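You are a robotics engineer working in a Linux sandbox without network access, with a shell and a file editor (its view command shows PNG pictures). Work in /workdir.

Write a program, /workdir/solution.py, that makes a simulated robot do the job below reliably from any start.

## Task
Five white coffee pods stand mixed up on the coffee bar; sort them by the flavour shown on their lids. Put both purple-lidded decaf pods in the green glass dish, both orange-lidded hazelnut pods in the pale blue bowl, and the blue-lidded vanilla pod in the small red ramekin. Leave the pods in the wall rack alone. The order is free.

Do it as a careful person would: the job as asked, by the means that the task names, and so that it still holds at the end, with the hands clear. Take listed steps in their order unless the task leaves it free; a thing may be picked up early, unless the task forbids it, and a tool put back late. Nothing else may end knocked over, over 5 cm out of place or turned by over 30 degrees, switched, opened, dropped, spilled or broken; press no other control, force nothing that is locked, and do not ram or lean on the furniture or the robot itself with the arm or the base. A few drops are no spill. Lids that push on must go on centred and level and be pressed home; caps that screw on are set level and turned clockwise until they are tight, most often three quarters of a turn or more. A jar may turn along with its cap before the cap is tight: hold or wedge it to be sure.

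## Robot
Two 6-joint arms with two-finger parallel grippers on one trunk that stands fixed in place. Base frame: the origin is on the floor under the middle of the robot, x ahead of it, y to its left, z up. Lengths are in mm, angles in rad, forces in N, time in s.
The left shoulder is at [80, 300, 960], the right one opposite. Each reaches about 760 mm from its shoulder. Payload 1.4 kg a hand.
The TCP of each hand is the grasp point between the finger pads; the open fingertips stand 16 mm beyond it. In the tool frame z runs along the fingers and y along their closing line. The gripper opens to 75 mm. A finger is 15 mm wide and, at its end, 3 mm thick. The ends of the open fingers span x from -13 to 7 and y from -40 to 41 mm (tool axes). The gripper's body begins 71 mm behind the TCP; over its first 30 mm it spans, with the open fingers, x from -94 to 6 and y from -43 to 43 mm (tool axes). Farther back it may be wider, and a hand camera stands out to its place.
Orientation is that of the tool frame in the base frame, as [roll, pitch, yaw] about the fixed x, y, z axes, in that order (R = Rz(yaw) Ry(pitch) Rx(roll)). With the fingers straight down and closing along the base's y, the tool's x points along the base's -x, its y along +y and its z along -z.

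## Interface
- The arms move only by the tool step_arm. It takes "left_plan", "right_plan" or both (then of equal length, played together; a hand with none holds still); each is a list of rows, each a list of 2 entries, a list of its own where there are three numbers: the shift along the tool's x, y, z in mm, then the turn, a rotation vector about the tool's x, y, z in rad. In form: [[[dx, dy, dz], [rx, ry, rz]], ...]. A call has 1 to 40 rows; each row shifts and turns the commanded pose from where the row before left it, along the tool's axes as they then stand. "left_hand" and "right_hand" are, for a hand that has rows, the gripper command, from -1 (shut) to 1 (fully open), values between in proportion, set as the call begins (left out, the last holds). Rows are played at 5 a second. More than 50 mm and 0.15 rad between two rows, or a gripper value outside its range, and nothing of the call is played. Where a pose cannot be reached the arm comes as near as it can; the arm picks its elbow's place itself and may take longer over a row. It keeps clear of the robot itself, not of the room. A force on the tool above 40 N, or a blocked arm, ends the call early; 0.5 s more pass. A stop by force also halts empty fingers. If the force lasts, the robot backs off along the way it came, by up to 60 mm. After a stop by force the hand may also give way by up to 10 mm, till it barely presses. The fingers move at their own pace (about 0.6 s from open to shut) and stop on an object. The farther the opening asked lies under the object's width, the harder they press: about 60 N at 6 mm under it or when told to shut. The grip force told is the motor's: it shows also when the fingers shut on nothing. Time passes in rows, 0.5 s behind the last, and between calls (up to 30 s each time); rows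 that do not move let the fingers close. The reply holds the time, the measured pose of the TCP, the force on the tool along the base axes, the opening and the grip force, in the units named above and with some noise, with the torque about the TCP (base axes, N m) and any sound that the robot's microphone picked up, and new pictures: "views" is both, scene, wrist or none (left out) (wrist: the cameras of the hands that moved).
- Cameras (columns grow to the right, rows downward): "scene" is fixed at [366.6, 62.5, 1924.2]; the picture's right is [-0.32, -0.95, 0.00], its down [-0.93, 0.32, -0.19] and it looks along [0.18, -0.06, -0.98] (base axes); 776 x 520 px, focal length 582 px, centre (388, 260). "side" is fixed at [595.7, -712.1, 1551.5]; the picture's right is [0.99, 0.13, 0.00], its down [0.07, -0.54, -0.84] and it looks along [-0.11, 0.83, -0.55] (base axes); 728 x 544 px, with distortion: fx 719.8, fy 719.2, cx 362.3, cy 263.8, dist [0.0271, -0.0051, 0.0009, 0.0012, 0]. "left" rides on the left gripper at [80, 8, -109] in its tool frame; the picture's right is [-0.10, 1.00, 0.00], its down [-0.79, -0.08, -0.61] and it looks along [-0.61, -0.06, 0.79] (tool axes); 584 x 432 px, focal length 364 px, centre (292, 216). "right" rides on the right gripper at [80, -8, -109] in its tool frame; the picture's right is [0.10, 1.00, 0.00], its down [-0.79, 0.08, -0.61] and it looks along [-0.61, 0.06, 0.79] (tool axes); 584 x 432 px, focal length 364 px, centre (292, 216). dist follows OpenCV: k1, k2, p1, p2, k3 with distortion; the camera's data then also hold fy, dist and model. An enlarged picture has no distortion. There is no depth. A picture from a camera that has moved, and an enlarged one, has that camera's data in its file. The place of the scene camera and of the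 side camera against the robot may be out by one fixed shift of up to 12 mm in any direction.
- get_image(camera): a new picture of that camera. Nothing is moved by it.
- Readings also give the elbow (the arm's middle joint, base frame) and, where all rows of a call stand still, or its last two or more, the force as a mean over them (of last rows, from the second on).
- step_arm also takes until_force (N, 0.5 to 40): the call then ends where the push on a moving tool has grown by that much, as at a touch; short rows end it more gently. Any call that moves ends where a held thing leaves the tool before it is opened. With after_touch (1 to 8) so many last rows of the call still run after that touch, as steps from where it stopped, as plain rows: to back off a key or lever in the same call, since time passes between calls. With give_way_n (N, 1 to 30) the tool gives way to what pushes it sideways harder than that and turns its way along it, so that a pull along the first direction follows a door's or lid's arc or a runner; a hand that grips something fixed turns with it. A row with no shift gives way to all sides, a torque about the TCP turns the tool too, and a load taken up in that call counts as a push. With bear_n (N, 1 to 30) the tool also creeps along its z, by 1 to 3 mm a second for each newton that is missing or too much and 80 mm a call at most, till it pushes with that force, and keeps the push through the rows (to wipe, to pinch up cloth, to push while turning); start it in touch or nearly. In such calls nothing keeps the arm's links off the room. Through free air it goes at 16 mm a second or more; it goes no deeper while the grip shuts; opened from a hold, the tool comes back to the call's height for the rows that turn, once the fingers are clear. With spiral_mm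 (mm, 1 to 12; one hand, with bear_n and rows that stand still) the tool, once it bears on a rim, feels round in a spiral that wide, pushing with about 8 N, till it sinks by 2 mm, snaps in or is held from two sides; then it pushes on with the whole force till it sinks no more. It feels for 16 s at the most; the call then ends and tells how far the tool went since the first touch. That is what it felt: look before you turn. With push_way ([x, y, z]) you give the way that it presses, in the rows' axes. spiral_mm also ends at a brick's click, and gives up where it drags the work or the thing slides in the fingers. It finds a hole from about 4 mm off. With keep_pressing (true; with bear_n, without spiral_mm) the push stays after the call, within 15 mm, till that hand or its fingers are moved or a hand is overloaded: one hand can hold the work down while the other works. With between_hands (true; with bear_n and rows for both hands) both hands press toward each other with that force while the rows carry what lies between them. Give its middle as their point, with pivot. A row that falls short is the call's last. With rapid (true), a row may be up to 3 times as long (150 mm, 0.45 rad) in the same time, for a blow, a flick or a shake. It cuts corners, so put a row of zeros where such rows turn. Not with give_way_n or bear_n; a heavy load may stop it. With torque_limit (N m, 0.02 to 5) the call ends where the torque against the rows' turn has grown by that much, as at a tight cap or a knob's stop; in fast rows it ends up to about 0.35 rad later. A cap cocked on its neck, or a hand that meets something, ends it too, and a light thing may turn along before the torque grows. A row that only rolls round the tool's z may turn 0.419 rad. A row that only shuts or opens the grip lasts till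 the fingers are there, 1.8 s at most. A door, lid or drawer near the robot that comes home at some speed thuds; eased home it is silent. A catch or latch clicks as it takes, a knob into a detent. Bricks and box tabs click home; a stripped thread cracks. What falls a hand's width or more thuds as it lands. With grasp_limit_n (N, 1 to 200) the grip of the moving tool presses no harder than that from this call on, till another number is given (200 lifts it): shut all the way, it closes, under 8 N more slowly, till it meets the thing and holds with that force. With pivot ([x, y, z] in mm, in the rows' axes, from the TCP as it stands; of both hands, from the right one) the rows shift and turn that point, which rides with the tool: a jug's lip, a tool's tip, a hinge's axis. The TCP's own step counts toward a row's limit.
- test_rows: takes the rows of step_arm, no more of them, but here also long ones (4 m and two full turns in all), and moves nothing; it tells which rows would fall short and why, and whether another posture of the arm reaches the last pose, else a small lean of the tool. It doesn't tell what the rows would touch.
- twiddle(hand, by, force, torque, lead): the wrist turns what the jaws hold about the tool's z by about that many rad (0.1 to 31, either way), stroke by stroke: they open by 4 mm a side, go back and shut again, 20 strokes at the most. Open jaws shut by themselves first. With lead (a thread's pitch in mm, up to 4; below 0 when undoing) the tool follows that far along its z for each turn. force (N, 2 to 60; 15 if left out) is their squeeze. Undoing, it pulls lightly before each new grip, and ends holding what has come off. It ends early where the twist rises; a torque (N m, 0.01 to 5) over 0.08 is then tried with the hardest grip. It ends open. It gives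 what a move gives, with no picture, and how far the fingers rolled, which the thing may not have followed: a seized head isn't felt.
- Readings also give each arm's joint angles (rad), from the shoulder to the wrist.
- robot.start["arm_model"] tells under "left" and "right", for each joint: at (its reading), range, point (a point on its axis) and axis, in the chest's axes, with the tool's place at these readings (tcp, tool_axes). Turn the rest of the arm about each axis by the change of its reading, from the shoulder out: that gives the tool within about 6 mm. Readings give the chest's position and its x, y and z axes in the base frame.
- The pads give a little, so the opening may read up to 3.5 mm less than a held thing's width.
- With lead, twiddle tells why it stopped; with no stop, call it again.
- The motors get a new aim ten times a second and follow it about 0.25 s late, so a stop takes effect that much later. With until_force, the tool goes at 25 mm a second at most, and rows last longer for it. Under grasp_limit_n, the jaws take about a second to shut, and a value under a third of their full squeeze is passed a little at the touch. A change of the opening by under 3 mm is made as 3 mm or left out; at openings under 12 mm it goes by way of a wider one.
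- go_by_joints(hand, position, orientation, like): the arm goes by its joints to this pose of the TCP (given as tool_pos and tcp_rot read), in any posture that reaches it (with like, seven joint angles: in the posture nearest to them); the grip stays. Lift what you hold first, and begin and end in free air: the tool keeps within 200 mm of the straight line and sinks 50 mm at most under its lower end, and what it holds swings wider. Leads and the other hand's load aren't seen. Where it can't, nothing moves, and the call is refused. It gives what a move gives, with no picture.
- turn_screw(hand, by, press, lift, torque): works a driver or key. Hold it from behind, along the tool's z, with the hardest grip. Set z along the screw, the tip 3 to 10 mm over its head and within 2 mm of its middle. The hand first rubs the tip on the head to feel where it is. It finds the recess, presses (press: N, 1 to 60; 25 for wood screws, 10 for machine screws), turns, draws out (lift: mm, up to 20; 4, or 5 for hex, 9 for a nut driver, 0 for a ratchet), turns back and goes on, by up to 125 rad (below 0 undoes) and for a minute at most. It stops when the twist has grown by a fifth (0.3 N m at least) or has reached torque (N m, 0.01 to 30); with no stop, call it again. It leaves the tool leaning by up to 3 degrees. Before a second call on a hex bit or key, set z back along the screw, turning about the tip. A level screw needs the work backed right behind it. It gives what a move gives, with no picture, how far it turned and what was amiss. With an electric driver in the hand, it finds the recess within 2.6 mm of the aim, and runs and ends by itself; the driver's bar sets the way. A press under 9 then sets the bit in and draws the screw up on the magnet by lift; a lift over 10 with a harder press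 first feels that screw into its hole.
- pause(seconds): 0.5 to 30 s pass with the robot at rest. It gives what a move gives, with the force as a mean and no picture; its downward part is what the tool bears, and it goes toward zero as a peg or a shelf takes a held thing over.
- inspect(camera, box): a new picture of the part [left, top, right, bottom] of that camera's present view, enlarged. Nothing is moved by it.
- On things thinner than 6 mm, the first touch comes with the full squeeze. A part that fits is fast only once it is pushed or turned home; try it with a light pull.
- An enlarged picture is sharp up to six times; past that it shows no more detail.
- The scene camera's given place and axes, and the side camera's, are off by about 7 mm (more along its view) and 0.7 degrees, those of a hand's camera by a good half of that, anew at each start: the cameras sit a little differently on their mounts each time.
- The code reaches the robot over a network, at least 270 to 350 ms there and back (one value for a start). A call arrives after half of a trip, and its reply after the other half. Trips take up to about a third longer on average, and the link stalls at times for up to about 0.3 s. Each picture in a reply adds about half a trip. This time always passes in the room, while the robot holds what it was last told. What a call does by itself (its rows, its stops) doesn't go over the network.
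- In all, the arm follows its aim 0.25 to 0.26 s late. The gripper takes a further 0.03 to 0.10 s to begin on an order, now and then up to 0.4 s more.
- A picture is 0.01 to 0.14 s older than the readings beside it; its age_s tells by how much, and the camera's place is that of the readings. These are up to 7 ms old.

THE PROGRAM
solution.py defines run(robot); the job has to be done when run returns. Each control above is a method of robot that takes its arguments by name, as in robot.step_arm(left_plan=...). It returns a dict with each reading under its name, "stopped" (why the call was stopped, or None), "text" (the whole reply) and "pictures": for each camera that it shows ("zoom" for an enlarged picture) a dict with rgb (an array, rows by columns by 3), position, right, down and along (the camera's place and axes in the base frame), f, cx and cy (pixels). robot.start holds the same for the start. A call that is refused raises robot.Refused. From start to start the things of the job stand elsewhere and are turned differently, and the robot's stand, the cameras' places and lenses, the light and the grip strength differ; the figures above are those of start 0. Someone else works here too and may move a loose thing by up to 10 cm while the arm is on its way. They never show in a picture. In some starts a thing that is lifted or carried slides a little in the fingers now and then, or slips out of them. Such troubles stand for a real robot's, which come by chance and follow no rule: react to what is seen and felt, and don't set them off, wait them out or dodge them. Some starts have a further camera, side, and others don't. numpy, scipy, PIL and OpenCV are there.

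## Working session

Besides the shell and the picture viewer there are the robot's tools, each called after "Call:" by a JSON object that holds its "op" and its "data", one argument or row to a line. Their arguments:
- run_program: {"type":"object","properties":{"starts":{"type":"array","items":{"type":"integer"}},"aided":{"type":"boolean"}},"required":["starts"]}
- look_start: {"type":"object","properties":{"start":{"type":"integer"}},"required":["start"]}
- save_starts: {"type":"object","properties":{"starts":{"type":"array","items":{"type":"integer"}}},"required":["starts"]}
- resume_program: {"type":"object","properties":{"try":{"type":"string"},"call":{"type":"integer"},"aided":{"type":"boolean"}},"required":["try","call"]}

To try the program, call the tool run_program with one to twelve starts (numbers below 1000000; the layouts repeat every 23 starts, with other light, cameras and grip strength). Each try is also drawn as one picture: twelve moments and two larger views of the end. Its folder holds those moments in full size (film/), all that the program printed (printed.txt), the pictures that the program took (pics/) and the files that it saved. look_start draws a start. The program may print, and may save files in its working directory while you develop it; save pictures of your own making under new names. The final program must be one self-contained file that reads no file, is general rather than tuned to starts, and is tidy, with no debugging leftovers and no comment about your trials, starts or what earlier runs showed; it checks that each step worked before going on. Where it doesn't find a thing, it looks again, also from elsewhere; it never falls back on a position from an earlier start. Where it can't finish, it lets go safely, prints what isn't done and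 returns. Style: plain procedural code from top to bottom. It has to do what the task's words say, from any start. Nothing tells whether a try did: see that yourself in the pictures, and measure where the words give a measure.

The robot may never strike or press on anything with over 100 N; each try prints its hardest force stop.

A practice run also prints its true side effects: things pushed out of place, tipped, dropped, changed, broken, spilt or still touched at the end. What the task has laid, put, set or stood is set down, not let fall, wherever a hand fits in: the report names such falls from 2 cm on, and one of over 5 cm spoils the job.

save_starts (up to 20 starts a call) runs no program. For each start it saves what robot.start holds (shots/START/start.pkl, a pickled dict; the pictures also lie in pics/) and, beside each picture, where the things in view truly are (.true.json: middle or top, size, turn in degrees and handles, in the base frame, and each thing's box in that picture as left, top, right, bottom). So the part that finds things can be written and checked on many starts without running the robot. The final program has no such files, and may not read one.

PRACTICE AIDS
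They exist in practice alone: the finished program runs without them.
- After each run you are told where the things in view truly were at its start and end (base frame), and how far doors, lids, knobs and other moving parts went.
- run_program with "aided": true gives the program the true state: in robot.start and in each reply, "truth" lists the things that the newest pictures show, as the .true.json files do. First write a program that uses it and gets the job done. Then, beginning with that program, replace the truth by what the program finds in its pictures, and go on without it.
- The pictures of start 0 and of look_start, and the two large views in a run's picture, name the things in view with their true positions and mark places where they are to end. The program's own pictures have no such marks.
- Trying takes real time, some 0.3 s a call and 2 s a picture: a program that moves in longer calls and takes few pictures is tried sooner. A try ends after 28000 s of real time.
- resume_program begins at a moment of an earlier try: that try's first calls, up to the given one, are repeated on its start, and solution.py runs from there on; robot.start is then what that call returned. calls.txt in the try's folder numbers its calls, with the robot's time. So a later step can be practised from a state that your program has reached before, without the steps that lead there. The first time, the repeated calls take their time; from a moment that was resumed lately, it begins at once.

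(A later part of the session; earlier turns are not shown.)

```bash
    """The silhouette of each convex part of a thing, as a loop of points in space."""
    parts = [np.vstack([ring(thing['p'], thing['axis'], r, d) for r, d in part]) for part in SHAPE[thing['kind']]]
    return [hull_of(view, part) for part in parts if ((part - view['p']) @ view['R'][:, 2]).min() > 15]


def walk(view, line):
    """Points spread evenly, as seen, along a line in space, and the line's normals in the picture."""
    steps = np.diff(project(view, line), axis=0)
    lengths = np.linalg.norm(steps, axis=1) + 1e-9
    ends = np.r_[0, np.cumsum(lengths)]
    at = np.linspace(0, ends[-1], int(np.clip(ends[-1] / 4, 32, 160)), endpoint=False)
    i = np.searchsorted(ends, at, side='right') - 1
    points = line[i] + ((at - ends[i]) / lengths[i])[:, None] * (line[i + 1] - line[i])
    return points, unit(np.c_[steps[i, 1], -steps[i, 0]])


def covered(view, hull, uv, margin):
    corners = project(view, hull)
    sides = np.roll(corners, -1, 0) - corners
    normals = unit(np.c_[sides[:, 1], -sides[:, 0]])
    return (uv @ normals.T - (corners * normals).sum(1) < margin).all(1)


def outline(view, thing, others=()):
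    """A thing's visible edges: points in space, normals in the picture, and the share that is in sight."""
    parts = hulls(view, thing)
    if not parts:
        return np.zeros((0, 3)), np.zeros((0, 2)), 0.0
    lines = []
    for hull in parts:
        points, normals = walk(view, np.vstack([hull, hull[:1]]))
        keep = np.ones(len(points), bool)
        for other in parts:
            if other is not hull:
                keep &= ~covered(view, other, project(view, points), 0.5)
        lines.append(np.c_[points, normals][keep])
    if unit(view['p'] - thing['p']) @ thing['axis'] > 0.2:
        rim = hull_of(view, ring(thing['p'], thing['axis'], RIM_LINE[thing['kind']]))
        points, normals = walk(view, np.vstack([rim, rim[:1]]))
        lines.append(np.c_[points, normals][covered(view, parts[-1], project(view, points), -3)])
    lines = np.vstack(lines)
    uv = project(view, lines[:, :3])
    keep = in_sight(view, uv)
    for other in others:
        if other is not thing and in_front(view, other, thing):
            for hull in hulls(view, other):
                keep &= ~covered(view, hull, uv, 2.5)
    return lines[keep, :3], lines[keep, 3:], keep.mean()


def holds(vessel, pod):
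    return np.linalg.norm((middle(pod) - vessel['p'])[:2]) < RADIUS[vessel['kind']] - 15


def in_front(view, other, thing):
    """Whether the other may hide a part of the thing. A pod in a vessel stands out over its rim."""
    a, b = middle(other) - view['p'], middle(thing) - view['p']
    if np.linalg.norm(b - unit(a) * (unit(a) @ b)) > 1.5 * (RADIUS[other['kind']] + RADIUS[thing['kind']]) + 40:
        return False
    if other['kind'] != 'pod' and holds(other, thing):
        return False
    return np.linalg.norm(a) < np.linalg.norm(b) or (thing['kind'] != 'pod' and holds(thing, other))


def edge_score(view, uv, normals):
    """How well outlines (the last axis of points) lie on edges of their own direction, 0 to 1."""
    if 'edges' not in view['cache']:
        gx, gy = cv2.Sobel(view['lab'], -1, 1, 0, scale=1 / 8), cv2.Sobel(view['lab'], -1, 0, 1, scale=1 / 8)
        xx, xy, yy = (gx * gx).sum(2), (gx * gy).sum(2), (gy * gy).sum(2)
        slopes = [np.sqrt(np.abs(xx * c * c + 2 * xy * c * s + yy * s * s))
                  for c, s, _ in (level(a * np.pi / 12).astype(np.float32) for a in range(12))]
        strength = [np.maximum(slopes[i] - 2 * slopes[i - 6] - 0.7, 0) for i in range(12)]
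        view['cache']['edges'] = np.array([cv2.GaussianBlur(cv2.dilate(e / (e + 2), np.ones((3, 3))), (0, 0), 1)
                                           for e in strength])
    direction = np.rint(np.arctan2(normals[..., 1], normals[..., 0]) * 12 / np.pi).astype(int) % 12
    return (view['cache']['edges'][(direction, *pixels(view['free'], uv))] * in_sight(view, uv)).mean(-1)


def find_edges(view, uv, normals, span):
    """The strongest colour edge near each point along its normal, and a weight for it."""
    steps = np.arange(-span - 1, span + 1.01, 0.5)
    colours = sample(view['lab'], uv[:, None] + steps[:, None] * normals[:, None])
    slope = np.linalg.norm(colours[:, 2:] - colours[:, :-2], axis=2)
    peaks = (slope[:, 1:-1] >= slope[:, :-2]) & (slope[:, 1:-1] > slope[:, 2:])
    i = np.argmax(slope[:, 1:-1] * peaks * np.exp(-0.75 * (steps[2:-2] / span) ** 2), 1)
    before, peak, after = (slope[np.arange(len(uv)), i + k] for k in range(3))
    offset = steps[i + 2] + (0.25 * (before - after) / np.minimum(before - 2 * peak + after, -1e-6)).clip(-0.5, 0.5)
    return uv + offset[:, None] * normals, peaks.any(1) * peak ** 2 / (peak ** 2 + 6)


def fit_edges(view, points, normals, span, predict, start, spread):
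    """Fit parameters so that predict(parameters), the points' pixels, lie on edges.

    Returns the parameters, their covariance and the share of the points that found their edge."""
    target, weight = find_edges(view, predict(start), normals, span)
    weight = weight * min(1, np.sqrt(40 / len(points)))

    def misses(x):
        return ((predict(x) - target) * normals).sum(1)

    x = start
    for _ in range(4):
        miss = misses(x)
        slope = np.array([(misses(x + 0.1 * e) - miss) / 0.1 for e in np.eye(len(x))]).T
        trust = weight ** 2 / (1 + (miss / (span / 4)) ** 2)
        covariance = np.linalg.inv(slope.T * trust @ slope + np.diag(1 / spread ** 2))
        x = x - covariance @ (slope.T * trust @ miss + x / spread ** 2)
    return x, covariance, np.mean((np.abs(misses(x)) < span / 3) & (weight > 0.4 * min(1, np.sqrt(40 / len(points)))))


def square_grid(span, step):
    ticks = np.arange(-span, span + 0.01, step)
    return np.stack(np.meshgrid(ticks, ticks), -1).reshape(-1, 2)


def locate(view, thing, others, reach, lean=0.0):
    """Match a thing's outline within reach (mm) of where it is expected; lean (rad) frees its axis.

    Returns the thing as found, with its covariance, its match (0 to 1) and the share in sight."""
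    points, normals, share = outline(view, thing, others)
    if len(points) < 16:
        return dict(thing, match=0.0, share=0.0)
    scale = view['f'] / ((thing['p'] - view['p']) @ view['R'][:, 2])
    away = unit(thing['p'] - view['p'])
    sideways = square_grid(reach, max(1.5 / scale, reach / 14)) @ view['R'][:, :2].T
    depths = np.arange(-reach, reach + 0.1, reach / 3) if scale > 1 else [0]
    shifts = np.vstack([sideways + depth * away for depth in depths])
    score = edge_score(view, project(view, points + shifts[:, None]), normals)
    first = shifts[np.argmax(score - 0.03 * (shifts ** 2).sum(1) / reach ** 2)]
    found = dict(thing, p=thing['p'] + first)
    spread = np.array([10, 10, 10 if scale > 1 else 2] + [max(lean * 20, 1e-3)] * 3)
    finest = max(2.5, 3 * ROUGHNESS[thing['kind']] * scale)
    for span in (finest + 3 + 10 * lean, finest + 1 + 5 * lean, finest, finest):
        points, normals, share = outline(view, found, [other for other in others if other is not thing])
        if len(points) < 16:
            return dict(thing, match=0.0, share=0.0)
        centre = middle(found)
        x, covariance, match = fit_edges(
            view, points, normals, span,
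            lambda x: project(view, centre + x[:3] + (points - centre) @ turn(x[3:] / 20).T), np.zeros(6), spread)
        R = turn(x[3:] / 20)
        found = dict(found, p=centre + x[:3] + R @ (found['p'] - centre), axis=R @ found['axis'])
    along = np.outer(away, away) * ((0.006 if scale > 1 else 0.05) * view['f'] / scale) ** 2
    noise = covariance[:3, :3] + along + np.eye(3) * (ROUGHNESS[thing['kind']] * 0.6 + 0.5 / scale) ** 2
    score = edge_score(view, project(view, points), normals)
    return dict(found, noise=noise, match=min(match, 1.6 * score), share=share)


def align(view, things, span):
    """Correct a view that may be off by span pixels from the outlines of all things together."""
    def outlines(view):
        parts = [outline(view, thing, things) for thing in things]
        return np.vstack([part[0] for part in parts]), np.vstack([part[1] for part in parts])

    points, normals = (a[::2] for a in outlines(view))
    if len(points) < 30:
        return view
    shifts = square_grid(span, 3)
    tries = [nudged(view, np.r_[ahead * view['R'][:, 2], 0, 0, roll * 300])
             for ahead in (-14, 0, 14) for roll in np.arange(-9, 9.1, 1.5) * DEG]
    scores = [edge_score(view, project(v, points) + shifts[:, None], normals) for v in tries]
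    best, shift = np.unravel_index(np.argmax(scores), np.shape(scores))
    view = nudged(tries[best], np.r_[0, 0, 0, shifts[shift, 1], -shifts[shift, 0], 0] * 300 / view['f'])
    for span in (9, 7, 5, 4, 3):
        points, normals = outlines(view)
        view = nudged(view, fit_edges(view, points, normals, span, lambda x: project(nudged(view, x), points),
                                      np.zeros(6), np.full(6, 20.0))[0])
    return view


def camera_mount(reply, hand):
    """The hand camera's true pose in the tool frame, from the dark fingers in its picture."""
    view = make_view(reply['pictures'][hand])
    p, R = read_pose(reply, hand)
    view.update(p=R.T @ (view['p'] - p), R=R.T @ view['R'])
    finger = FINGER_OUTLINE + [0, reply[hand + '_gripper_width'] / 2, 0]
    parts = [walk(view, finger), walk(view, finger[::-1] * [1, -1, 1])]
    points, normals = (np.vstack(a) for a in zip(*parts))
    shifts = np.array(list(itertools.product(np.arange(-12, 12.1, 1.2), repeat=3)))
    uv = project(view, points - shifts[:, None])
    light = cv2.extractChannel(view['lab'], 0)
    contrast = np.tanh((sample(light, uv + 2 * normals) - sample(light, uv - 2 * normals)) / 12).mean(1)
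    x = np.r_[shifts[np.argmax(contrast)], 0, 0, 0]
    for span in (5, 3, 3):
        x, _, match = fit_edges(view, points, normals, span, lambda x: project(nudged(view, x), points), x,
                                np.array([4, 4, 4, 2, 2, 2.0]))
    view = nudged(view, x) if match > 0.5 else view
    return view['p'], view['R']


# ---------------------------------------------------------------- what stands where

def camera_pose(w, camera, error):
    if camera == 'scene':
        p, R = w['mount'][camera]
        return p + error[:3], turn(error[3:]) @ R
    p, R = true_pose(camera, read_pose(w['reply'], camera), error)
    return p + R @ w['mount'][camera][0], R @ w['mount'][camera][1]


def view_of(w, camera, picture, shrink=1):
    """A picture with its camera's best known pose, and with the parts that the robot hides left out."""
    view = make_view(picture, shrink)
    view['p'], view['R'] = camera_pose(w, camera, w['x'][ERRORS[camera]])
    for hand in HANDS if camera == 'scene' else [camera]:
        p, R = tool_pose(w, hand)
        width = w['reply'][hand + '_gripper_width']
        solids = [finger_points(width, side, zs) for side in (-1, 1) for zs in ((17.5, -13), (-13, -66))]
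        solids.append(np.array(list(itertools.product((-94, 8), (-75, 75), (-60, -80)))))
        if w['held'] is not None and w['held']['hand'] == hand:
            solids.append(pod_points(w['held']))
        if camera == 'scene':
            solids.append(np.array(list(itertools.product((-125, 100), (-40, 40), (-90, -240)))))
            joints = arm_points(hand, inverse(hand, p, R))
            for a, b in zip(joints, joints[1:]):
                hide(view, np.vstack([ring(a, UP, 55, n=8), ring(b, UP, 55, n=8)]))
        for solid in solids:
            hide(view, p + solid @ R.T)
    return view


def loosen(w, thing, spread):
    """Forget what was known of a thing's place, but for that spread."""
    slot = thing['slot']
    w['x'][slot] = thing['p']
    w['P'][slot, :] = w['P'][:, slot] = 0
    w['P'][slot, slot] = np.square(spread)


def learn(w, camera, view, sightings):
    """Update the filter from things found in a view. One that disagrees with the rest has been moved."""
    if not sightings:
        return
    index = ERRORS[camera]
    seen = np.concatenate([(s['p'] - view['p']) @ view['R'] for s in sightings])
    noise = np.zeros((len(seen), len(seen)))
    blocks = [np.arange(3 * i, 3 * i + 3) for i in range(len(sightings))]
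    for block, s in zip(blocks, sightings):
        noise[np.ix_(block, block)] = view['R'].T @ s['noise'] @ view['R']
    used = np.concatenate([index] + [s['slot'] for s in sightings])

    def expected(x):
        p, R = camera_pose(w, camera, x[index])
        return np.concatenate([(x[s['slot']] - p) @ R for s in sightings])

    x = w['x']
    for step in range(12):
        now = expected(x)
        H = np.zeros((len(seen), STATE_SIZE))
        for i in used:
            H[:, i] = (expected(x + 1e-4 * np.eye(STATE_SIZE)[i]) - now) / 1e-4
        surprise = seen - now + H @ (x - w['x'])
        weight = np.linalg.inv(H @ w['P'] @ H.T + noise)
        gain = w['P'] @ H.T @ weight
        x = w['x'] + gain @ surprise
        pull = weight @ surprise
        misfit = [pull[b] @ np.linalg.solve(weight[np.ix_(b, b)], pull[b]) for b in blocks]
        if step >= 2 and max(misfit) < 16:
            break
        if 2 <= step < 11:
            block, slot = blocks[np.argmax(misfit)], sightings[np.argmax(misfit)]['slot']
            w['P'][slot[:2], slot[:2]] += 30 ** 2
            noise[np.ix_(block, block)] *= 2
    w['x'], w['P'] = x, w['P'] - gain @ H @ w['P']
    w['P'] = (w['P'] + w['P'].T) / 2
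    for thing in w['things']:
        thing['p'] = x[thing['slot']]


def vessel_of(things, pod):
    return next((t for t in things if t['kind'] != 'pod' and holds(t, pod)), None)


def is_landmark(w, thing):
    return thing['kind'] != 'pod' or (thing['axis'][2] > 0.99 and vessel_of(w['things'], thing) is None)


def resting(pod, things):
    """The pod, lowered on to the bar or into the vessel under it."""
    points = pod_points(pod)
    vessel = vessel_of(things, pod)
    floor = BAR_TOP if vessel is None else floor_under(vessel, points)
    return dict(pod, p=pod['p'] + np.max(floor - points[:, 2]) * UP)


def floor_under(vessel, points):
    radii, heights = np.array(INSIDE[vessel['kind']]).T
    foot = vessel['p'][2] - HEIGHT[vessel['kind']]
    return foot + np.interp(np.linalg.norm((points - vessel['p'])[:, :2], axis=1), radii, heights)


def colour_at(view, points, percentile=50):
    uv = project(view, points)
    uv = uv[in_sight(view, uv)]
    return np.percentile(sample(view['rgb'], uv), percentile, axis=0) + 5 if len(uv) else np.ones(3)


def tint(colour):
    return np.log(colour[[0, 2]] / colour[1])


def flavour_of(view, pod):
    """The colour of a pod's lid, or None where it doesn't show."""
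    if unit(view['p'] - pod['p']) @ pod['axis'] < 0.25:
        return None
    white = colour_at(view, ring(pod['p'], pod['axis'], 14), 70)
    hue = tint(colour_at(view, ring(pod['p'], pod['axis'], 21))) - tint(white)
    name = max(LID_TINT, key=lambda name: unit(hue) @ unit(np.array(LID_TINT[name])))
    typical = np.array(LID_TINT[name])
    clear = unit(hue) @ unit(typical) > 0.85 and np.linalg.norm(hue) > 0.35 * np.linalg.norm(typical)
    return name if clear and white.max() > 90 else None


def has_its_colour(view, vessel):
    kind = vessel['kind']
    if kind == 'ramekin':
        bands = [tint(colour_at(view, ring(vessel['p'], UP, r, d))) for r, d in ((41.5, 0), (42, 8), (41, 20))]
        return max(red - blue for red, blue in bands) > 0.25
    colour = colour_at(view, ring(vessel['p'], UP, 0.82 * RADIUS[kind], 15))
    red, blue = tint(colour)
    if kind == 'bowl':
        return blue - red > 0.03 and blue > -0.12 and colour.max() > 60
    return blue < -0.3 and red < 0.05 and colour.max() < 150


def bar_grid(height):
    """Places at that height over the bar, as far as an arm reaches."""
    x, y = np.meshgrid(np.arange(410, 800, 3.0), np.arange(-520, 640, 3.0))
    return np.c_[x.ravel(), y.ravel(), np.full(x.size, BAR_TOP + height)]


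def best_places(places, scores, count, least):
    """Indices of the best scores whose places lie apart."""
    scores, picked = scores.copy(), []
    while len(picked) < count and len(scores) and scores.max() > least:
        picked.append(np.argmax(scores))
        scores[np.linalg.norm((places - places[picked[-1]])[:, :2], axis=1) < 25] = 0
    return picked


def round_things(view, kind, others, count):
    """Upright things of a kind whose top shows in the view, the best matches first."""
    places = bar_grid(HEIGHT[kind])
    places = places[in_sight(dict(view, free=np.ones_like(view['free'])), project(view, places))]
    score = np.zeros(len(places))
    radii = (RADIUS[kind], 17.5) if kind == 'pod' else (RIM_LINE[kind],)
    for radius in radii:
        uv = project(view, places[:, None] + ring(np.zeros(3), UP, radius, n=24))
        tangents = np.roll(uv, 1, 1) - np.roll(uv, -1, 1)
        score += edge_score(view, uv, tangents[..., ::-1] * [1, -1]) / len(radii)
    found = []
    for i in best_places(places, score, count, 0.22):
        thing = {'kind': kind, 'p': places[i], 'axis': UP}
        if kind == 'pod' and vessel_of(others, thing) is not None:
            top = resting(thing, others)['p'][2]
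            ray = thing['p'] - view['p']
            thing = locate(view, dict(thing, p=view['p'] + ray * (top - view['p'][2]) / ray[2]), others, 4, 0.15)
        else:
            thing = locate(view, thing, others, 4)
        if thing['match'] > 0.5 and thing['share'] > 0.4:
            found.append(thing)
    return sorted(found, key=lambda thing: -thing['match'])


def toppled_pods(view, things, count):
    """Pods that lie on their side, lean or stand on their lid, where none of the things explains the picture."""
    light = cv2.blur(view['rgb'].min(2), (7, 7))
    places = bar_grid(24)
    uv = project(view, places)
    keep = in_sight(view, uv)
    dark = np.percentile(light[pixels(light, uv[keep])], 20) if keep.any() else 255
    keep &= light[pixels(light, uv)] > max(1.7 * dark, dark + 25)
    for thing in things:
        if thing['kind'] == 'pod':
            keep &= np.linalg.norm((places - middle(thing))[:, :2], axis=1) > 30
    places = places[keep]
    axes = [np.cos(rise) * level(heading) + np.sin(rise) * UP for rise, n in ((10 * DEG, 24), (50 * DEG, 12))
            for heading in np.arange(n) * 2 * np.pi / n] + [-UP]
    score, best = np.zeros(len(places)), np.zeros(len(places), int)
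    tiles = np.floor(places[:, :2] / 80)
    unmasked = dict(view, free=np.ones_like(view['free']))
    for tile in np.unique(tiles, axis=0):
        here = np.flatnonzero((tiles == tile).all(1))
        centre = places[here].mean(0)
        for k, axis in enumerate(axes):
            points, normals, share = outline(unmasked, {'kind': 'pod', 'p': centre + 22 * axis, 'axis': axis})
            if share > 0.5:
                s = edge_score(view, project(view, points - centre + places[here, None]), normals)
                best[here] = np.where(s > score[here], k, best[here])
                score[here] = np.maximum(s, score[here])
    found = []
    for i in best_places(places, score, 8, 0.35):
        pod = {'kind': 'pod', 'p': places[i] + 22 * axes[best[i]], 'axis': axes[best[i]]}
        pod = locate(view, resting(pod, things), things, 6, 0.15)
        if pod['match'] > 0.65 and pod['share'] > 0.5:
            found.append(dict(pod, flavour=flavour_of(view, pod), match=pod['match'] + score[i]))
    return distinct(sorted(found, key=lambda pod: -pod['match']), things)[:count]


def distinct(pods, things):
    """The pods that overlap neither a pod among the things nor one earlier in the list."""
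    taken = [thing for thing in things if thing['kind'] == 'pod']
    known = len(taken)
    for pod in pods:
        if all(np.linalg.norm((middle(pod) - middle(other))[:2]) > 32 for other in taken):
            taken.append(pod)
    return taken[known:]


def detect(view, known, pod_count):
    """The vessels and pods in a view that aren't among the known things."""
    found = []
    for kind in INSIDE:
        if all(thing['kind'] != kind for thing in known):
            found += [v for v in round_things(view, kind, [], 5) if has_its_colour(view, v)][:1]
    pods = [dict(pod, flavour=flavour_of(view, pod)) for pod in round_things(view, 'pod', known + found, 14)]
    missing = pod_count - sum(thing['kind'] == 'pod' for thing in known)
    pods = distinct([pod for pod in pods if pod['flavour']], known)[:missing]
    if len(pods) < missing:
        pods += toppled_pods(view, known + found + pods, missing - len(pods))
    return found + pods


def adopt(w, camera, view, found, fresh):
    """Match what was found to the things of the job and update their places; these join the list fresh."""
    def distance(pair):
        thing, sighting = pair
        return np.linalg.norm(thing['p'] - sighting['p']) + 2000 * (thing.get('flavour') != sighting.get('flavour'))

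    waiting = [t for t in w['job'] if all(t is not f for f in fresh) and (w['held'] is None or t is not w['held']['pod'])]
    pairs = [(t, s) for t in waiting for s in found if t['kind'] == s['kind'] and s.get('flavour') in (None, t.get('flavour'))]
    sightings = []
    for thing, sighting in sorted(pairs, key=distance):
        if any(thing is f for f in fresh) or 'taken' in sighting:
            continue
        steady = is_landmark(w, thing) and np.linalg.norm((thing['p'] - sighting['p'])[:2]) < 5
        sighting.update(taken=True, slot=thing['slot'])
        if not steady or sighting['axis'][2] < 0.99:
            thing.update(p=sighting['p'].copy(), axis=sighting['axis'])
            thing['p'][2] = resting(thing, found + fresh)['p'][2] if thing['kind'] == 'pod' else BAR_TOP + HEIGHT[thing['kind']]
            on_bar = thing['kind'] != 'pod' or (thing['axis'][2] > 0.99 and vessel_of(found + fresh, thing) is None)
            loosen(w, thing, [30, 30, 0.5 if on_bar else 4])
        fresh.append(thing)
        sightings.append(sighting)
    w['things'] = [t for t in w['job'] if any(t is o for o in w['things'] + fresh)]
    learn(w, camera, view, sightings)


def survey(w):
    """Find everything anew; what the scene camera doesn't show is sought with the hand cameras."""
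    pod_count = len(FLAVOURS) - (w['held'] is not None)
    fresh = []
    lookouts = [('scene', None)] * 2 + [(hand, heading) for heading in (-20, 15) for hand in HANDS]
    for camera, heading in lookouts:
        if len(fresh) == len(INSIDE) + pod_count:
            break
        if camera == 'scene':
            view = view_of(w, camera, w['robot'].get_image(camera='scene')['pictures']['scene'])
        elif w['held'] is None and fresh:
            w['things'] = list(fresh)
            look_over_bar(w, camera, heading * DEG)
            view = view_of(w, camera, w['reply']['pictures'][camera], 2)
        else:
            continue
        adopt(w, camera, view, detect(view, fresh, pod_count), fresh)
        if camera != 'scene':
            park(w, camera)
    w['things'] = fresh


def look(w, hand, target=None, reach=12):
    """Refine the estimate from the last pictures. Tells whether the target is there and nothing has gone."""
    in_place = True
    for camera, picture in w['reply']['pictures'].items():
        view = view_of(w, camera, picture)
        sightings = []
        for thing in w['things']:
            wanted = thing is target and camera == hand
            if wanted or is_landmark(w, thing):
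                s = locate(view, thing, w['things'], reach if wanted else 8, 0 if is_landmark(w, thing) else 0.1)
                if s['match'] > 0.55 and s['share'] > (0.15 if wanted else 0.4):
                    sightings.append(s)
                elif wanted or (s['share'] > 0.85 and s['match'] < 0.3):
                    in_place = False
        learn(w, camera, view, sightings)
    return in_place


def look_over_bar(w, hand, heading):
    """Look at the bar from above its front edge, and calibrate the arm on what is known there."""
    front = min([thing['p'][0] - RADIUS[thing['kind']] for thing in w['things']] + [480])
    goal = np.r_[front - 45, HANDS[hand] * (300 + 380 * np.tan(heading)), 1080, HANDS[hand] * heading, 28 * DEG]
    move(w, hand, [goal], views='wrist')
    view = view_of(w, hand, w['reply']['pictures'][hand])
    landmarks = [thing for thing in w['things'] if is_landmark(w, thing)]
    if not w['calibrated'][hand]:
        view = align(view, landmarks, 66)
    sightings = [locate(view, thing, w['things'], 6) for thing in landmarks]
    sightings = [s for s in sightings if s['match'] > 0.55 and s['share'] > 0.4]
    if len(sightings) >= 3 or w['calibrated'][hand]:
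        learn(w, hand, view, sightings)
        w['calibrated'][hand] = True


# ---------------------------------------------------------------- moving

def send(w, hand, rows, width=None, **options):
    if width is not None:
        options[hand + '_hand'] = float(np.clip(2 * width / OPEN - 1, -1, 1))
    w['reply'] = w['robot'].step_arm(**{hand + '_plan': rows}, **options)
    p, R = read_pose(w['reply'], hand)
    aim, axes = w['aim'][hand]
    off_course = np.linalg.norm(p - aim) > 10 or Rotation.from_matrix(R.T @ axes).magnitude() > 2.5 * DEG
    if w['reply']['stopped'] or off_course:
        w['aim'][hand] = p, R
    return not w['reply']['stopped']


def still(n):
    return [[[0, 0, 0], [0, 0, 0]]] * n


def move(w, hand, goals, step=35, views='none', **options):
    """Take the true tool through the goals, at step mm a row. Tells whether it got there unhindered."""
    before = as_goal(*true_pose(hand, w['aim'][hand], w['x'][ERRORS[hand]]))
    forget_local_error(w, hand, np.linalg.norm(goals[-1][:3] - before[:3]))
    p, R = w['aim'][hand]
    rows = []
    for goal in goals:
        n = int(max(np.linalg.norm((goal - before)[:3]) / step, np.abs(goal - before)[3:].max() / 0.08)) + 1
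        for i in range(1, n + 1):
            point = within_reach(w, hand, before + (goal - before) * i / n, 0.28)
            if point is None:
                return False
            next_p, next_R = forward(hand, joints_for(w, hand, point))
            shift, rotvec = next_p - p, Rotation.from_matrix(R.T @ next_R).as_rotvec()
            parts = int(max(np.linalg.norm(shift) / 48, np.linalg.norm(rotvec) / 0.14)) + 1
            for _ in range(parts):
                rows.append([(R.T @ shift / parts).tolist(), (rotvec / parts).tolist()])
                p, R = p + shift / parts, R @ turn(rotvec / parts)
        rows += still(1)
        before = goal
    for first in range(0, len(rows), 40):
        p, R = w['aim'][hand]
        for shift, rotvec in rows[first:first + 40]:
            p, R = p + R @ shift, R @ turn(rotvec)
        w['aim'][hand] = p, R
        if not send(w, hand, rows[first:first + 40], views=views if first + 40 >= len(rows) else 'none', **options):
            return False
    return True


def forget_local_error(w, hand, distance):
    """Backlash and flex change as the arm moves: what was learnt of them fades with the distance."""
    local = ERRORS[hand][9:]
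    kept = 0.9 * np.exp(-distance / 150)
    w['x'][local] *= kept
    w['P'][local, :] *= kept
    w['P'][:, local] *= kept
    w['P'][local, local] += (1 - kept ** 2) * LOCAL_SPREAD ** 2


def settle(w, hand, goal, **options):
    """Creep to a goal, aiming past it by what the soft joints lag."""
    trim = np.zeros(3)
    for _ in range(4):
        if not move(w, hand, [shifted(goal, trim)], step=6, **options):
            return False
        miss = goal[:3] - tool_pose(w, hand)[0]
        if np.linalg.norm(miss) < 1.5:
            break
        trim = np.clip(trim + 0.9 * miss, -7, 7)
    return True


def park(w, hand):
    """Rise clear of everything, then draw back out of the scene camera's sight."""
    here = as_goal(*tool_pose(w, hand))
    balls = hand_balls(hand, OPEN)
    if w['held'] is not None and w['held']['hand'] == hand:
        balls = np.vstack([balls, pod_balls(w['held'])])
    goal = np.r_[250, HANDS[hand] * 420, 1085, HANDS[hand] * 30 * DEG, 35 * DEG]
    for _ in range(3):
        if move(w, hand, [raised(w, hand, here, balls, SAFE_HEIGHT), goal]):
            return
        here = shifted(as_goal(*tool_pose(w, hand)), 15 * UP)


# ---------------------------------------------------------------- planning

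HEADING_OFFSETS = np.array([0, 12, -12, 24, -24, 36, -36, 48, -48]) * DEG


def grasp_goal(pod, heading, tilt):
    """An upright pod is pinched by its flange, any other round its middle."""
    goal = np.r_[0, 0, 0, heading, tilt]
    if pod['axis'][2] > 0.8:
        return shifted(goal, pod['p'] - tool_axes(goal) @ [-3, 0, 3])
    return shifted(goal, middle(pod) - tool_axes(goal) @ [0, 0, 6])


def backed_off(goal, distance):
    return shifted(goal, -distance * tool_axes(goal)[:, 2])


def in_hand(pod, p, R):
    return {'kind': 'pod', 'p': (pod['p'] - p) @ R, 'axis': pod['axis'] @ R}


def plan_pick(w, hand, pod, tilt):
    """The cost and goal of the clearest grasp at that tilt."""
    best = (np.inf, None)
    balls = hand_balls(hand, OPEN)
    for offset in HEADING_OFFSETS:
        goal = grasp_goal(pod, bearing(hand, pod['p']) + offset, tilt)
        cost = (offset / (20 * DEG)) ** 2 + ((tilt - 42 * DEG) / (15 * DEG)) ** 2
        if abs(pod['axis'][2]) < 0.8:
            cost += 100 * (pod['axis'] @ tool_axes(goal)[:, 1]) ** 2 * (pod['axis'] @ level(goal[3])) ** 2
            cost += 8 * (pod['axis'] @ tool_axes(goal)[:, 1]) ** 2
        if cost >= best[0]:
            continue
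        reachable = within_reach(w, hand, shifted(goal, 10 * UP))
        if reachable is None or reachable[4] > tilt:
            continue
        path = [backed_off(goal, distance) for distance in (0, 12, 25, 45, 65, 85)]
        cost += crowding(clearance(path + [shifted(goal, 20 * UP)], balls, w['things']))
        best = min(best, (cost, goal), key=lambda option: option[0])
    return best


def release_goal(w, hand, held, vessel, offset, heading, tilt, gap):
    """Where the tool is when the held pod hangs gap over the vessel's floor, at that offset from its middle."""
    goal = np.r_[0, 0, 0, heading, tilt]
    for _ in range(3):
        R = tool_axes(goal)
        goal[:3] = (vessel['p'] + offset - R @ middle(held)) * [1, 1, 0]
        points = goal[:3] + pod_points(held) @ R.T
        goal[2] = np.max(floor_under(vessel, points) - points[:, 2]) + gap
        reachable = within_reach(w, hand, goal)
        if reachable is None or reachable[4] == goal[4]:
            break
        goal = reachable
    return reachable


def spots_in(w, hand, pod, vessel):
    """Offsets from the vessel's middle, with their costs. The first of two pods goes to the far side."""
    ahead = bearing(hand, vessel['p'])
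    if FLAVOURS.count(pod['flavour']) == 1:
        return [(0.0, np.zeros(3)), (2.0, -4 * level(ahead))]
    if not any(t['kind'] == 'pod' and t is not pod and holds(vessel, t) for t in w['things']):
        return [(abs(a) / 10 + (26 - r) / 2, r * level(ahead + a * DEG)) for r in (26, 18, 10) for a in (0, 25, -25)]
    return [((r / 16) ** 2, r * level(ahead + a * DEG)) for r in (22, 28, 34, 42) for a in range(0, 360, 20)]


def plan_place(w, hand, pod, held, vessel, tilt, limit=np.inf):
    """The cost and the choices (offset, heading, tilt, gap) of the best release that costs less than limit."""
    others = [thing for thing in w['things'] if thing is not pod]
    bystanders = [thing for thing in others if thing is not vessel]
    balls, load = hand_balls(hand, 2 * RADIUS['pod'] + 8), pod_balls(held, -5)
    spots = [(cost, offset) for cost, offset in spots_in(w, hand, pod, vessel)
             if all(np.linalg.norm((vessel['p'] + offset - middle(t))[:2]) > 44 for t in bystanders)]
    options = [(cost + (offset / (20 * DEG)) ** 2 + gap ** 2 / 10, spot, offset, gap)
               for cost, spot in spots for offset in HEADING_OFFSETS for gap in (1, 5, 10, 15, 25, 38)]
    best = (limit, None)
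    for cost, spot, offset, gap in sorted(options, key=lambda option: option[0]):
        if cost >= best[0]:
            break
        heading = bearing(hand, vessel['p'] + spot) + offset
        goal = release_goal(w, hand, held, vessel, spot, heading, tilt, gap)
        if goal is None:
            continue
        cost += ((goal[4] - tilt) / (9 * DEG)) ** 2
        if cost >= best[0]:
            continue
        path = [shifted(goal, rise * UP) for rise in (0, 12, 24, 36)]
        cost += crowding(clearance(path, balls, others)) + crowding(clearance(path, load, bystanders))
        if cost < best[0]:
            best = (cost, (spot, heading, tilt, gap))
    return best


def plan(w, pods):
    """The hand, pod and grasp for the pod that can be put home with the most room."""
    picks = []
    for pod, hand, tilt in itertools.product(pods, HANDS, np.arange(30, 67, 6) * DEG):
        if w['calibrated'][hand]:
            cost, goal = plan_pick(w, hand, pod, tilt)
            reach = sum(np.linalg.norm(t['p'] - arm_base(hand)) for t in (pod, home_of(w, pod)))
            if goal is not None:
                picks.append((cost + reach / 100 + 10 * pod['tries'], hand, pod, goal))
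    best = (np.inf, None)
    for cost, hand, pod, goal in sorted(picks, key=lambda pick: pick[0]):
        if cost >= best[0]:
            break
        held = in_hand(pod, goal[:3], tool_axes(goal))
        more, choice = plan_place(w, hand, pod, held, home_of(w, pod), goal[4], best[0] - cost)
        if choice is not None:
            best = (cost + more, (hand, pod, goal))
    return best[1]


def home_of(w, pod):
    return next((thing for thing in w['things'] if thing['kind'] == HOME[pod['flavour']]), None)


def is_sorted(w, pod):
    vessel = home_of(w, pod)
    return vessel is not None and any(pod is thing for thing in w['things']) and holds(vessel, pod)


# ---------------------------------------------------------------- picking and placing

def has_pod(w, hand):
    return 28 < w['reply'][hand + '_gripper_width'] < 66


def feel_for_pod(w, hand):
    """Find how the pod sits in the fingers, from the last hand picture."""
    held, w['held'] = w['held'], None
    view = view_of(w, hand, w['reply']['pictures'][hand])
    w['held'] = held
    view['p'], view['R'] = w['mount'][hand]
    guesses = [dict(held, axis=turn([0, swing * DEG, 0]) @ held['axis']) for swing in (0, -20, 20)]
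    found = max((locate(view, guess, [], 9, 0.2) for guess in guesses), key=lambda s: s['match'])
    if found['match'] > 0.55:
        held.update(p=found['p'], axis=found['axis'])
    return found['match'] > 0.55


def pick(w, hand, pod, goal):
    """Close in on the pod along the fingers, looking on the way, and grip it."""
    def grasp():
        return grasp_goal(pod, *goal[3:])

    start = backed_off(grasp(), 85)
    if not move(w, hand, [raised(w, hand, start, hand_balls(hand, OPEN), SAFE_HEIGHT), start], views='both', width=OPEN):
        return False
    if not look(w, hand, pod, 18):
        return False
    if not move(w, hand, [backed_off(grasp(), 38)], step=12, views='wrist') or not look(w, hand, pod):
        return False
    if not move(w, hand, [backed_off(grasp(), 38), backed_off(grasp(), 4)], step=8, views='wrist'):
        return False
    if not look(w, hand, pod) or not settle(w, hand, grasp()):
        return False
    send(w, hand, still(6), width=0, grasp_limit_n=GRIP_FORCE)
    if not has_pod(w, hand):
        return False
    held = in_hand(pod, *tool_pose(w, hand))
    held['p'][1] -= middle(held)[1]
    w['held'] = dict(held, hand=hand, pod=pod, tilt=goal[4])
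    w['things'] = [thing for thing in w['things'] if thing is not pod]
    return True


def carry(w, hand, goal, vessel):
    """Take the held pod over the goal, just high enough to clear everything on the way."""
    here = as_goal(*tool_pose(w, hand))
    load = pod_balls(w['held'])
    balls = np.vstack([hand_balls(hand, OPEN), load])
    rim = vessel['p'][2]
    for height in np.arange(max(rim, BAR_TOP + HEIGHT['bowl']) + 10, SAFE_HEIGHT + 70, 8):
        ends = [raised(w, hand, end, load, height) for end in (here, goal)]
        if clearance(np.linspace(*ends, 30), balls, w['things']) > 8:
            break
    return move(w, hand, ends + [raised(w, hand, goal, load, rim + 9)], step=18, views='both')


def place(w, hand, pod):
    """Carry the held pod to its vessel, lower it in, looking on the way, and let go."""
    held = w['held']
    lift = raised(w, hand, as_goal(*tool_pose(w, hand)), pod_balls(held), pod['p'][2] + 10)
    move(w, hand, [lift], step=10, views='wrist')
    if not has_pod(w, hand):
        return False
    feel_for_pod(w, hand)
    for _ in range(4):
        vessel = home_of(w, pod)
        choice = vessel and plan_place(w, hand, pod, held, vessel, held['tilt'])[1]
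        if choice:
            arrived = carry(w, hand, release_goal(w, hand, held, vessel, *choice), vessel)
            if not has_pod(w, hand):
                return False
            if arrived and lower(w, hand, vessel, choice):
                return True
        if not has_pod(w, hand):
            return False
        park(w, hand)
        if not has_pod(w, hand):
            return False
        survey(w)
    return False


def lower(w, hand, vessel, choice):
    held = w['held']

    def release():
        return release_goal(w, hand, held, vessel, *choice)

    feel_for_pod(w, hand)
    if not look(w, hand, vessel, 18) or release() is None:
        return False
    if not settle(w, hand, raised(w, hand, release(), pod_balls(held), vessel['p'][2] + 6)):
        return False
    if not move(w, hand, [shifted(release(), 12 * UP)], step=8, views='wrist') or not has_pod(w, hand):
        return False
    feel_for_pod(w, hand)
    look(w, hand, vessel, 6)
    if release() is None:
        return False
    settle(w, hand, release())
    if not has_pod(w, hand):
        return False
    send(w, hand, still(4), width=w['reply'][hand + '_gripper_width'] + 11)
    w['held'] = None
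    return True


def let_go(w, hand):
    """Open the hand and park it."""
    w['held'] = None
    park(w, hand)
    send(w, hand, still(3), width=OPEN)


# ---------------------------------------------------------------- the job

def new_world(robot):
    reply = robot.start
    scene = make_view(reply['pictures']['scene'])
    w = {'robot': robot, 'reply': reply, 'held': None, 'things': [],
         'x': np.zeros(STATE_SIZE), 'P': np.eye(STATE_SIZE),
         'aim': {hand: read_pose(reply, hand) for hand in HANDS},
         'calibrated': {hand: False for hand in HANDS},
         'mount': {'scene': (scene['p'], scene['R']), **{hand: camera_mount(reply, hand) for hand in HANDS}}}
    w['job'] = [{'kind': kind} for kind in INSIDE] + [{'kind': 'pod', 'flavour': f, 'tries': 0} for f in FLAVOURS]
    for i, thing in enumerate(w['job']):
        thing.update(p=np.zeros(3), axis=UP, slot=36 + 3 * i + np.arange(3))
    for hand in HANDS:
        # The joints may be degrees off while the fingertips, as they now stand, are only millimetres off.
        p, R = w['aim'][hand]
        links = np.eye(15)
        links[6:9, :6] = np.array([p - forward(hand, inverse(hand, p, R) + 1e-3 * e)[0] for e in np.eye(6)]).T / 1e-3
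        spread = np.r_[np.array([0.8, 1, 1, 3.5, 2.5, 2.5]) * DEG, 6, 6, 6, LOCAL_SPREAD]
        w['P'][np.ix_(ERRORS[hand], ERRORS[hand])] = links * spread ** 2 @ links.T
    w['P'][ERRORS['scene'], ERRORS['scene']] = np.square([9, 9, 10] + [0.6 * DEG] * 3)
    return w


def run(robot):
    w = new_world(robot)
    for hand in HANDS:
        move(w, hand, [shifted(as_goal(*tool_pose(w, hand)), [-25, 0, 95])])
        park(w, hand)
    survey(w)
    for hand in HANDS:
        for heading in (-20, -30, -8):
            if not w['calibrated'][hand]:
                look_over_bar(w, hand, heading * DEG)
        park(w, hand)

    pods = [thing for thing in w['job'] if thing['kind'] == 'pod']
    for _ in range(20):
        survey(w)
        waiting = [pod for pod in w['things'] if pod['kind'] == 'pod' and home_of(w, pod) and not is_sorted(w, pod)]
        step = plan(w, [pod for pod in waiting if pod['tries'] < 6])
        if step is None:
            break
        hand, pod, goal = step
        pod['tries'] += 1
        if pick(w, hand, pod, goal):
            place(w, hand, pod)
        let_go(w, hand)

    left_over = [pod for pod in pods if not is_sorted(w, pod)]
    for pod in left_over:
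        print(f"Not done: a pod with a {pod['flavour']} lid is not in the {HOME[pod['flavour']]}.")
    if not left_over:
        print('All five pods are sorted.')
E
cat > dev/t_survey.py <<'E'
import sys,pickle,json,time; sys.path.insert(0,'.'); sys.path.insert(0,'dev')
import core as C, numpy as np
from vis import from_truth
class Rb: pass
rng=range(*map(int,sys.argv[1:3]))
for s in rng:
    d=pickle.load(open(f'shots/{s}/start.pkl','rb')); T=from_truth(json.load(open(f'shots/{s}/pics/000_scene.true.json')))
    rb=Rb(); rb.start=d; t0=time.time(); w=C.new_world(rb); t1=time.time()
    p,R=C.read_pose(d,'left'); pf,Rf=C.forward('left',C.inverse('left',p,R)); assert abs(pf-p).max()<1e-6 and abs(Rf-R).max()<1e-9
    v=C.view_of(w,'scene',d['pictures']['scene']); v['free'][:]=1
    F=C.detect(v,[],5); fl=iter(['purple','purple','orange','orange','blue']); out=[]
    for t in T:
        n=next(fl) if t['kind']=='pod' else None
        c=[f for f in F if f['kind']==t['kind'] and np.linalg.norm(f['p']-t['p'])<35]
        out.append('%s:%s'%((n or t['kind'])[:3],'MISS' if not c else '%.2f'%c[0]['match']+('' if c[0].get('flavour')==n and c[0]['axis'][2]>.99 else '!!')))
    print(s,len(F),*out,[(w['mount'][h][0]-[80,8*C.HANDS[h],-109]).round().tolist() for h in C.HANDS] if s<4 else '','%.1f %.1f'%(t1-t0,time.time()-t1))
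E
python3 dev/t_survey.py 0 40
```

```text
0 8 pur:1.00 dis:0.86 pur:0.97 ora:0.96 bow:1.00 ora:1.00 blu:1.00 ram:0.92 [[2.0, 0.0, -2.0], [-7.0, 5.0, 3.0]] 0.4 1.0
1 8 pur:1.00 dis:0.80 pur:0.86 ora:1.00 bow:1.00 ora:1.00 blu:1.00 ram:1.00 [[1.0, -1.0, -1.0], [3.0, 2.0, -2.0]] 0.2 0.9
2 7 pur:1.00 dis:0.67 pur:0.87 ora:1.00 bow:1.00 ora:0.84 blu:0.97 ram:MISS [[1.0, -1.0, -4.0], [-5.0, 4.0, 2.0]] 0.2 0.9
3 8 pur:0.78 dis:0.58 pur:0.83 ora:0.81 bow:1.00 ora:0.93 blu:0.95 ram:0.63 [[-3.0, -3.0, 3.0], [3.0, -0.0, 1.0]] 0.2 0.8
4 8 pur:0.89 dis:0.82 pur:1.00 ora:1.00 bow:1.00 ora:1.00 blu:1.00 ram:0.76  0.2 0.8
5 8 pur:0.63 dis:0.83 pur:0.75 ora:1.00 bow:1.00 ora:0.72 blu:0.91 ram:0.71  0.2 0.8
6 8 pur:0.56 dis:0.93 pur:0.66 ora:0.74 bow:0.96 ora:0.58 blu:0.81 ram:0.71  0.2 0.8
7 8 pur:0.73 dis:0.87 pur:0.63 ora:0.68 bow:0.69 ora:0.83 blu:0.57 ram:0.69  0.2 0.9
8 8 pur:1.00 dis:0.82 pur:1.00 ora:1.00 bow:1.00 ora:0.97 blu:1.00 ram:0.81  0.2 0.9
9 8 pur:1.00 dis:0.96 pur:1.00 ora:1.00 bow:1.00 ora:0.70 blu:1.00 ram:0.80  0.2 0.7
10 8 pur:0.94 dis:0.87 pur:0.93 ora:0.97 bow:0.98 ora:1.00 blu:1.00 ram:0.84  0.2 0.9
11 8 pur:0.88 dis:0.83 pur:1.00 ora:1.00 bow:1.00 ora:0.90 blu:1.00 ram:0.82  0.2 0.9
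12 8 pur:1.00 dis:0.84 pur:0.74 ora:0.88 bow:1.00 ora:0.94 blu:1.00 ram:0.76  0.2 0.8
13 8 pur:0.82 dis:0.81 pur:0.78 ora:0.76 bow:1.00 ora:0.88 blu:0.75 ram:0.75  0.2 0.8
14 8 pur:0.90 dis:1.00 pur:1.00 ora:0.86 bow:0.71 ora:1.00 blu:0.87 ram:0.83  0.2 0.8
15 8 pur:0.97 dis:0.90 pur:1.00 ora:1.00 bow:1.00 ora:0.94 blu:1.00 ram:0.90  0.2 0.8
16 8 pur:1.00 dis:0.89 pur:0.81 ora:0.94 bow:1.00 ora:0.97 blu:0.97 ram:0.90  0.2 0.9
17 8 pur:1.00 dis:0.84 pur:0.78 ora:1.00 bow:1.00 ora:1.00 blu:1.00 ram:0.71  0.2 0.8
18 8 pur:1.00 dis:0.80 pur:1.00 ora:1.00 bow:1.00 ora:1.00 blu:1.00 ram:0.81  0.2 0.8
19 8 pur:0.83 dis:0.88 pur:0.81 ora:1.00 bow:0.90 ora:1.00 blu:1.00 ram:0.66  0.2 0.8
20 8 pur:0.95 dis:0.69 pur:0.95 ora:1.00 bow:1.00 ora:1.00 blu:0.88 ram:0.70  0.2 0.8
21 8 pur:0.95 dis:0.81 pur:1.00 ora:1.00 bow:1.00 ora:0.97 blu:0.97 ram:0.75  0.2 0.8
22 8 pur:0.88 dis:0.85 pur:0.89 ora:0.92 bow:0.74 ora:0.90 blu:0.93 ram:0.72  0.2 0.8
23 8 pur:1.00 dis:0.78 pur:0.76 ora:1.00 bow:1.00 ora:1.00 blu:1.00 ram:0.93  0.2 0.7
24 8 pur:0.97 dis:0.86 pur:0.98 ora:0.97 bow:1.00 ora:0.98 blu:1.00 ram:0.77  0.2 0.8
25 8 pur:1.00 dis:0.95 pur:1.00 ora:1.00 bow:1.00 ora:1.00 blu:0.97 ram:0.92  0.1 0.6
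26 8 pur:1.00 dis:0.78 pur:1.00 ora:1.00 bow:1.00 ora:0.95 blu:1.00 ram:1.00  0.2 0.8
27 8 pur:0.90 dis:0.95 pur:0.89 ora:0.97 bow:1.00 ora:0.98 blu:0.92 ram:0.73  0.2 0.7
28 8 pur:1.00 dis:0.92 pur:1.00 ora:0.86 bow:1.00 ora:0.95 blu:0.90 ram:0.74  0.2 0.7
29 8 pur:0.97 dis:0.95 pur:1.00 ora:0.88 bow:1.00 ora:0.79 blu:1.00 ram:0.82  0.2 0.6
30 8 pur:0.69 dis:0.77 pur:0.72 ora:0.78 bow:0.54 ora:0.85 blu:0.93 ram:0.76  0.2 0.6
31 8 pur:1.00 dis:0.95 pur:0.93 ora:0.97 bow:1.00 ora:0.95 blu:0.97 ram:0.84  0.2 0.7
32 8 pur:0.74 dis:0.86 pur:0.74 ora:0.97 bow:1.00 ora:0.72 blu:0.69 ram:0.64  0.2 0.7
33 8 pur:0.97 dis:0.71 pur:1.00 ora:1.00 bow:1.00 ora:1.00 blu:0.97 ram:0.66  0.2 0.8
34 8 pur:0.93 dis:0.82 pur:0.93 ora:1.00 bow:1.00 ora:1.00 blu:1.00 ram:0.88  0.2 0.8
35 8 pur:0.87 dis:0.84 pur:0.87 ora:0.80 bow:0.95 ora:1.00 blu:1.00 ram:0.80  0.2 0.9
36 8 pur:0.62 dis:0.98 pur:0.75 ora:0.82 bow:1.00 ora:0.87 blu:0.93 ram:0.72  0.2 0.8
37 8 pur:0.94 dis:0.85 pur:0.85 ora:0.83 bow:1.00 ora:0.97 blu:0.86 ram:0.83  0.2 0.9
38 8 pur:1.00 dis:0.98 pur:1.00 ora:1.00 bow:1.00 ora:0.86 blu:1.00 ram:0.79  0.2 1.0
39 8 pur:1.00 dis:0.73 pur:0.94 ora:1.00 bow:1.00 ora:1.00 blu:1.00 ram:0.67  0.2 0.9
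```

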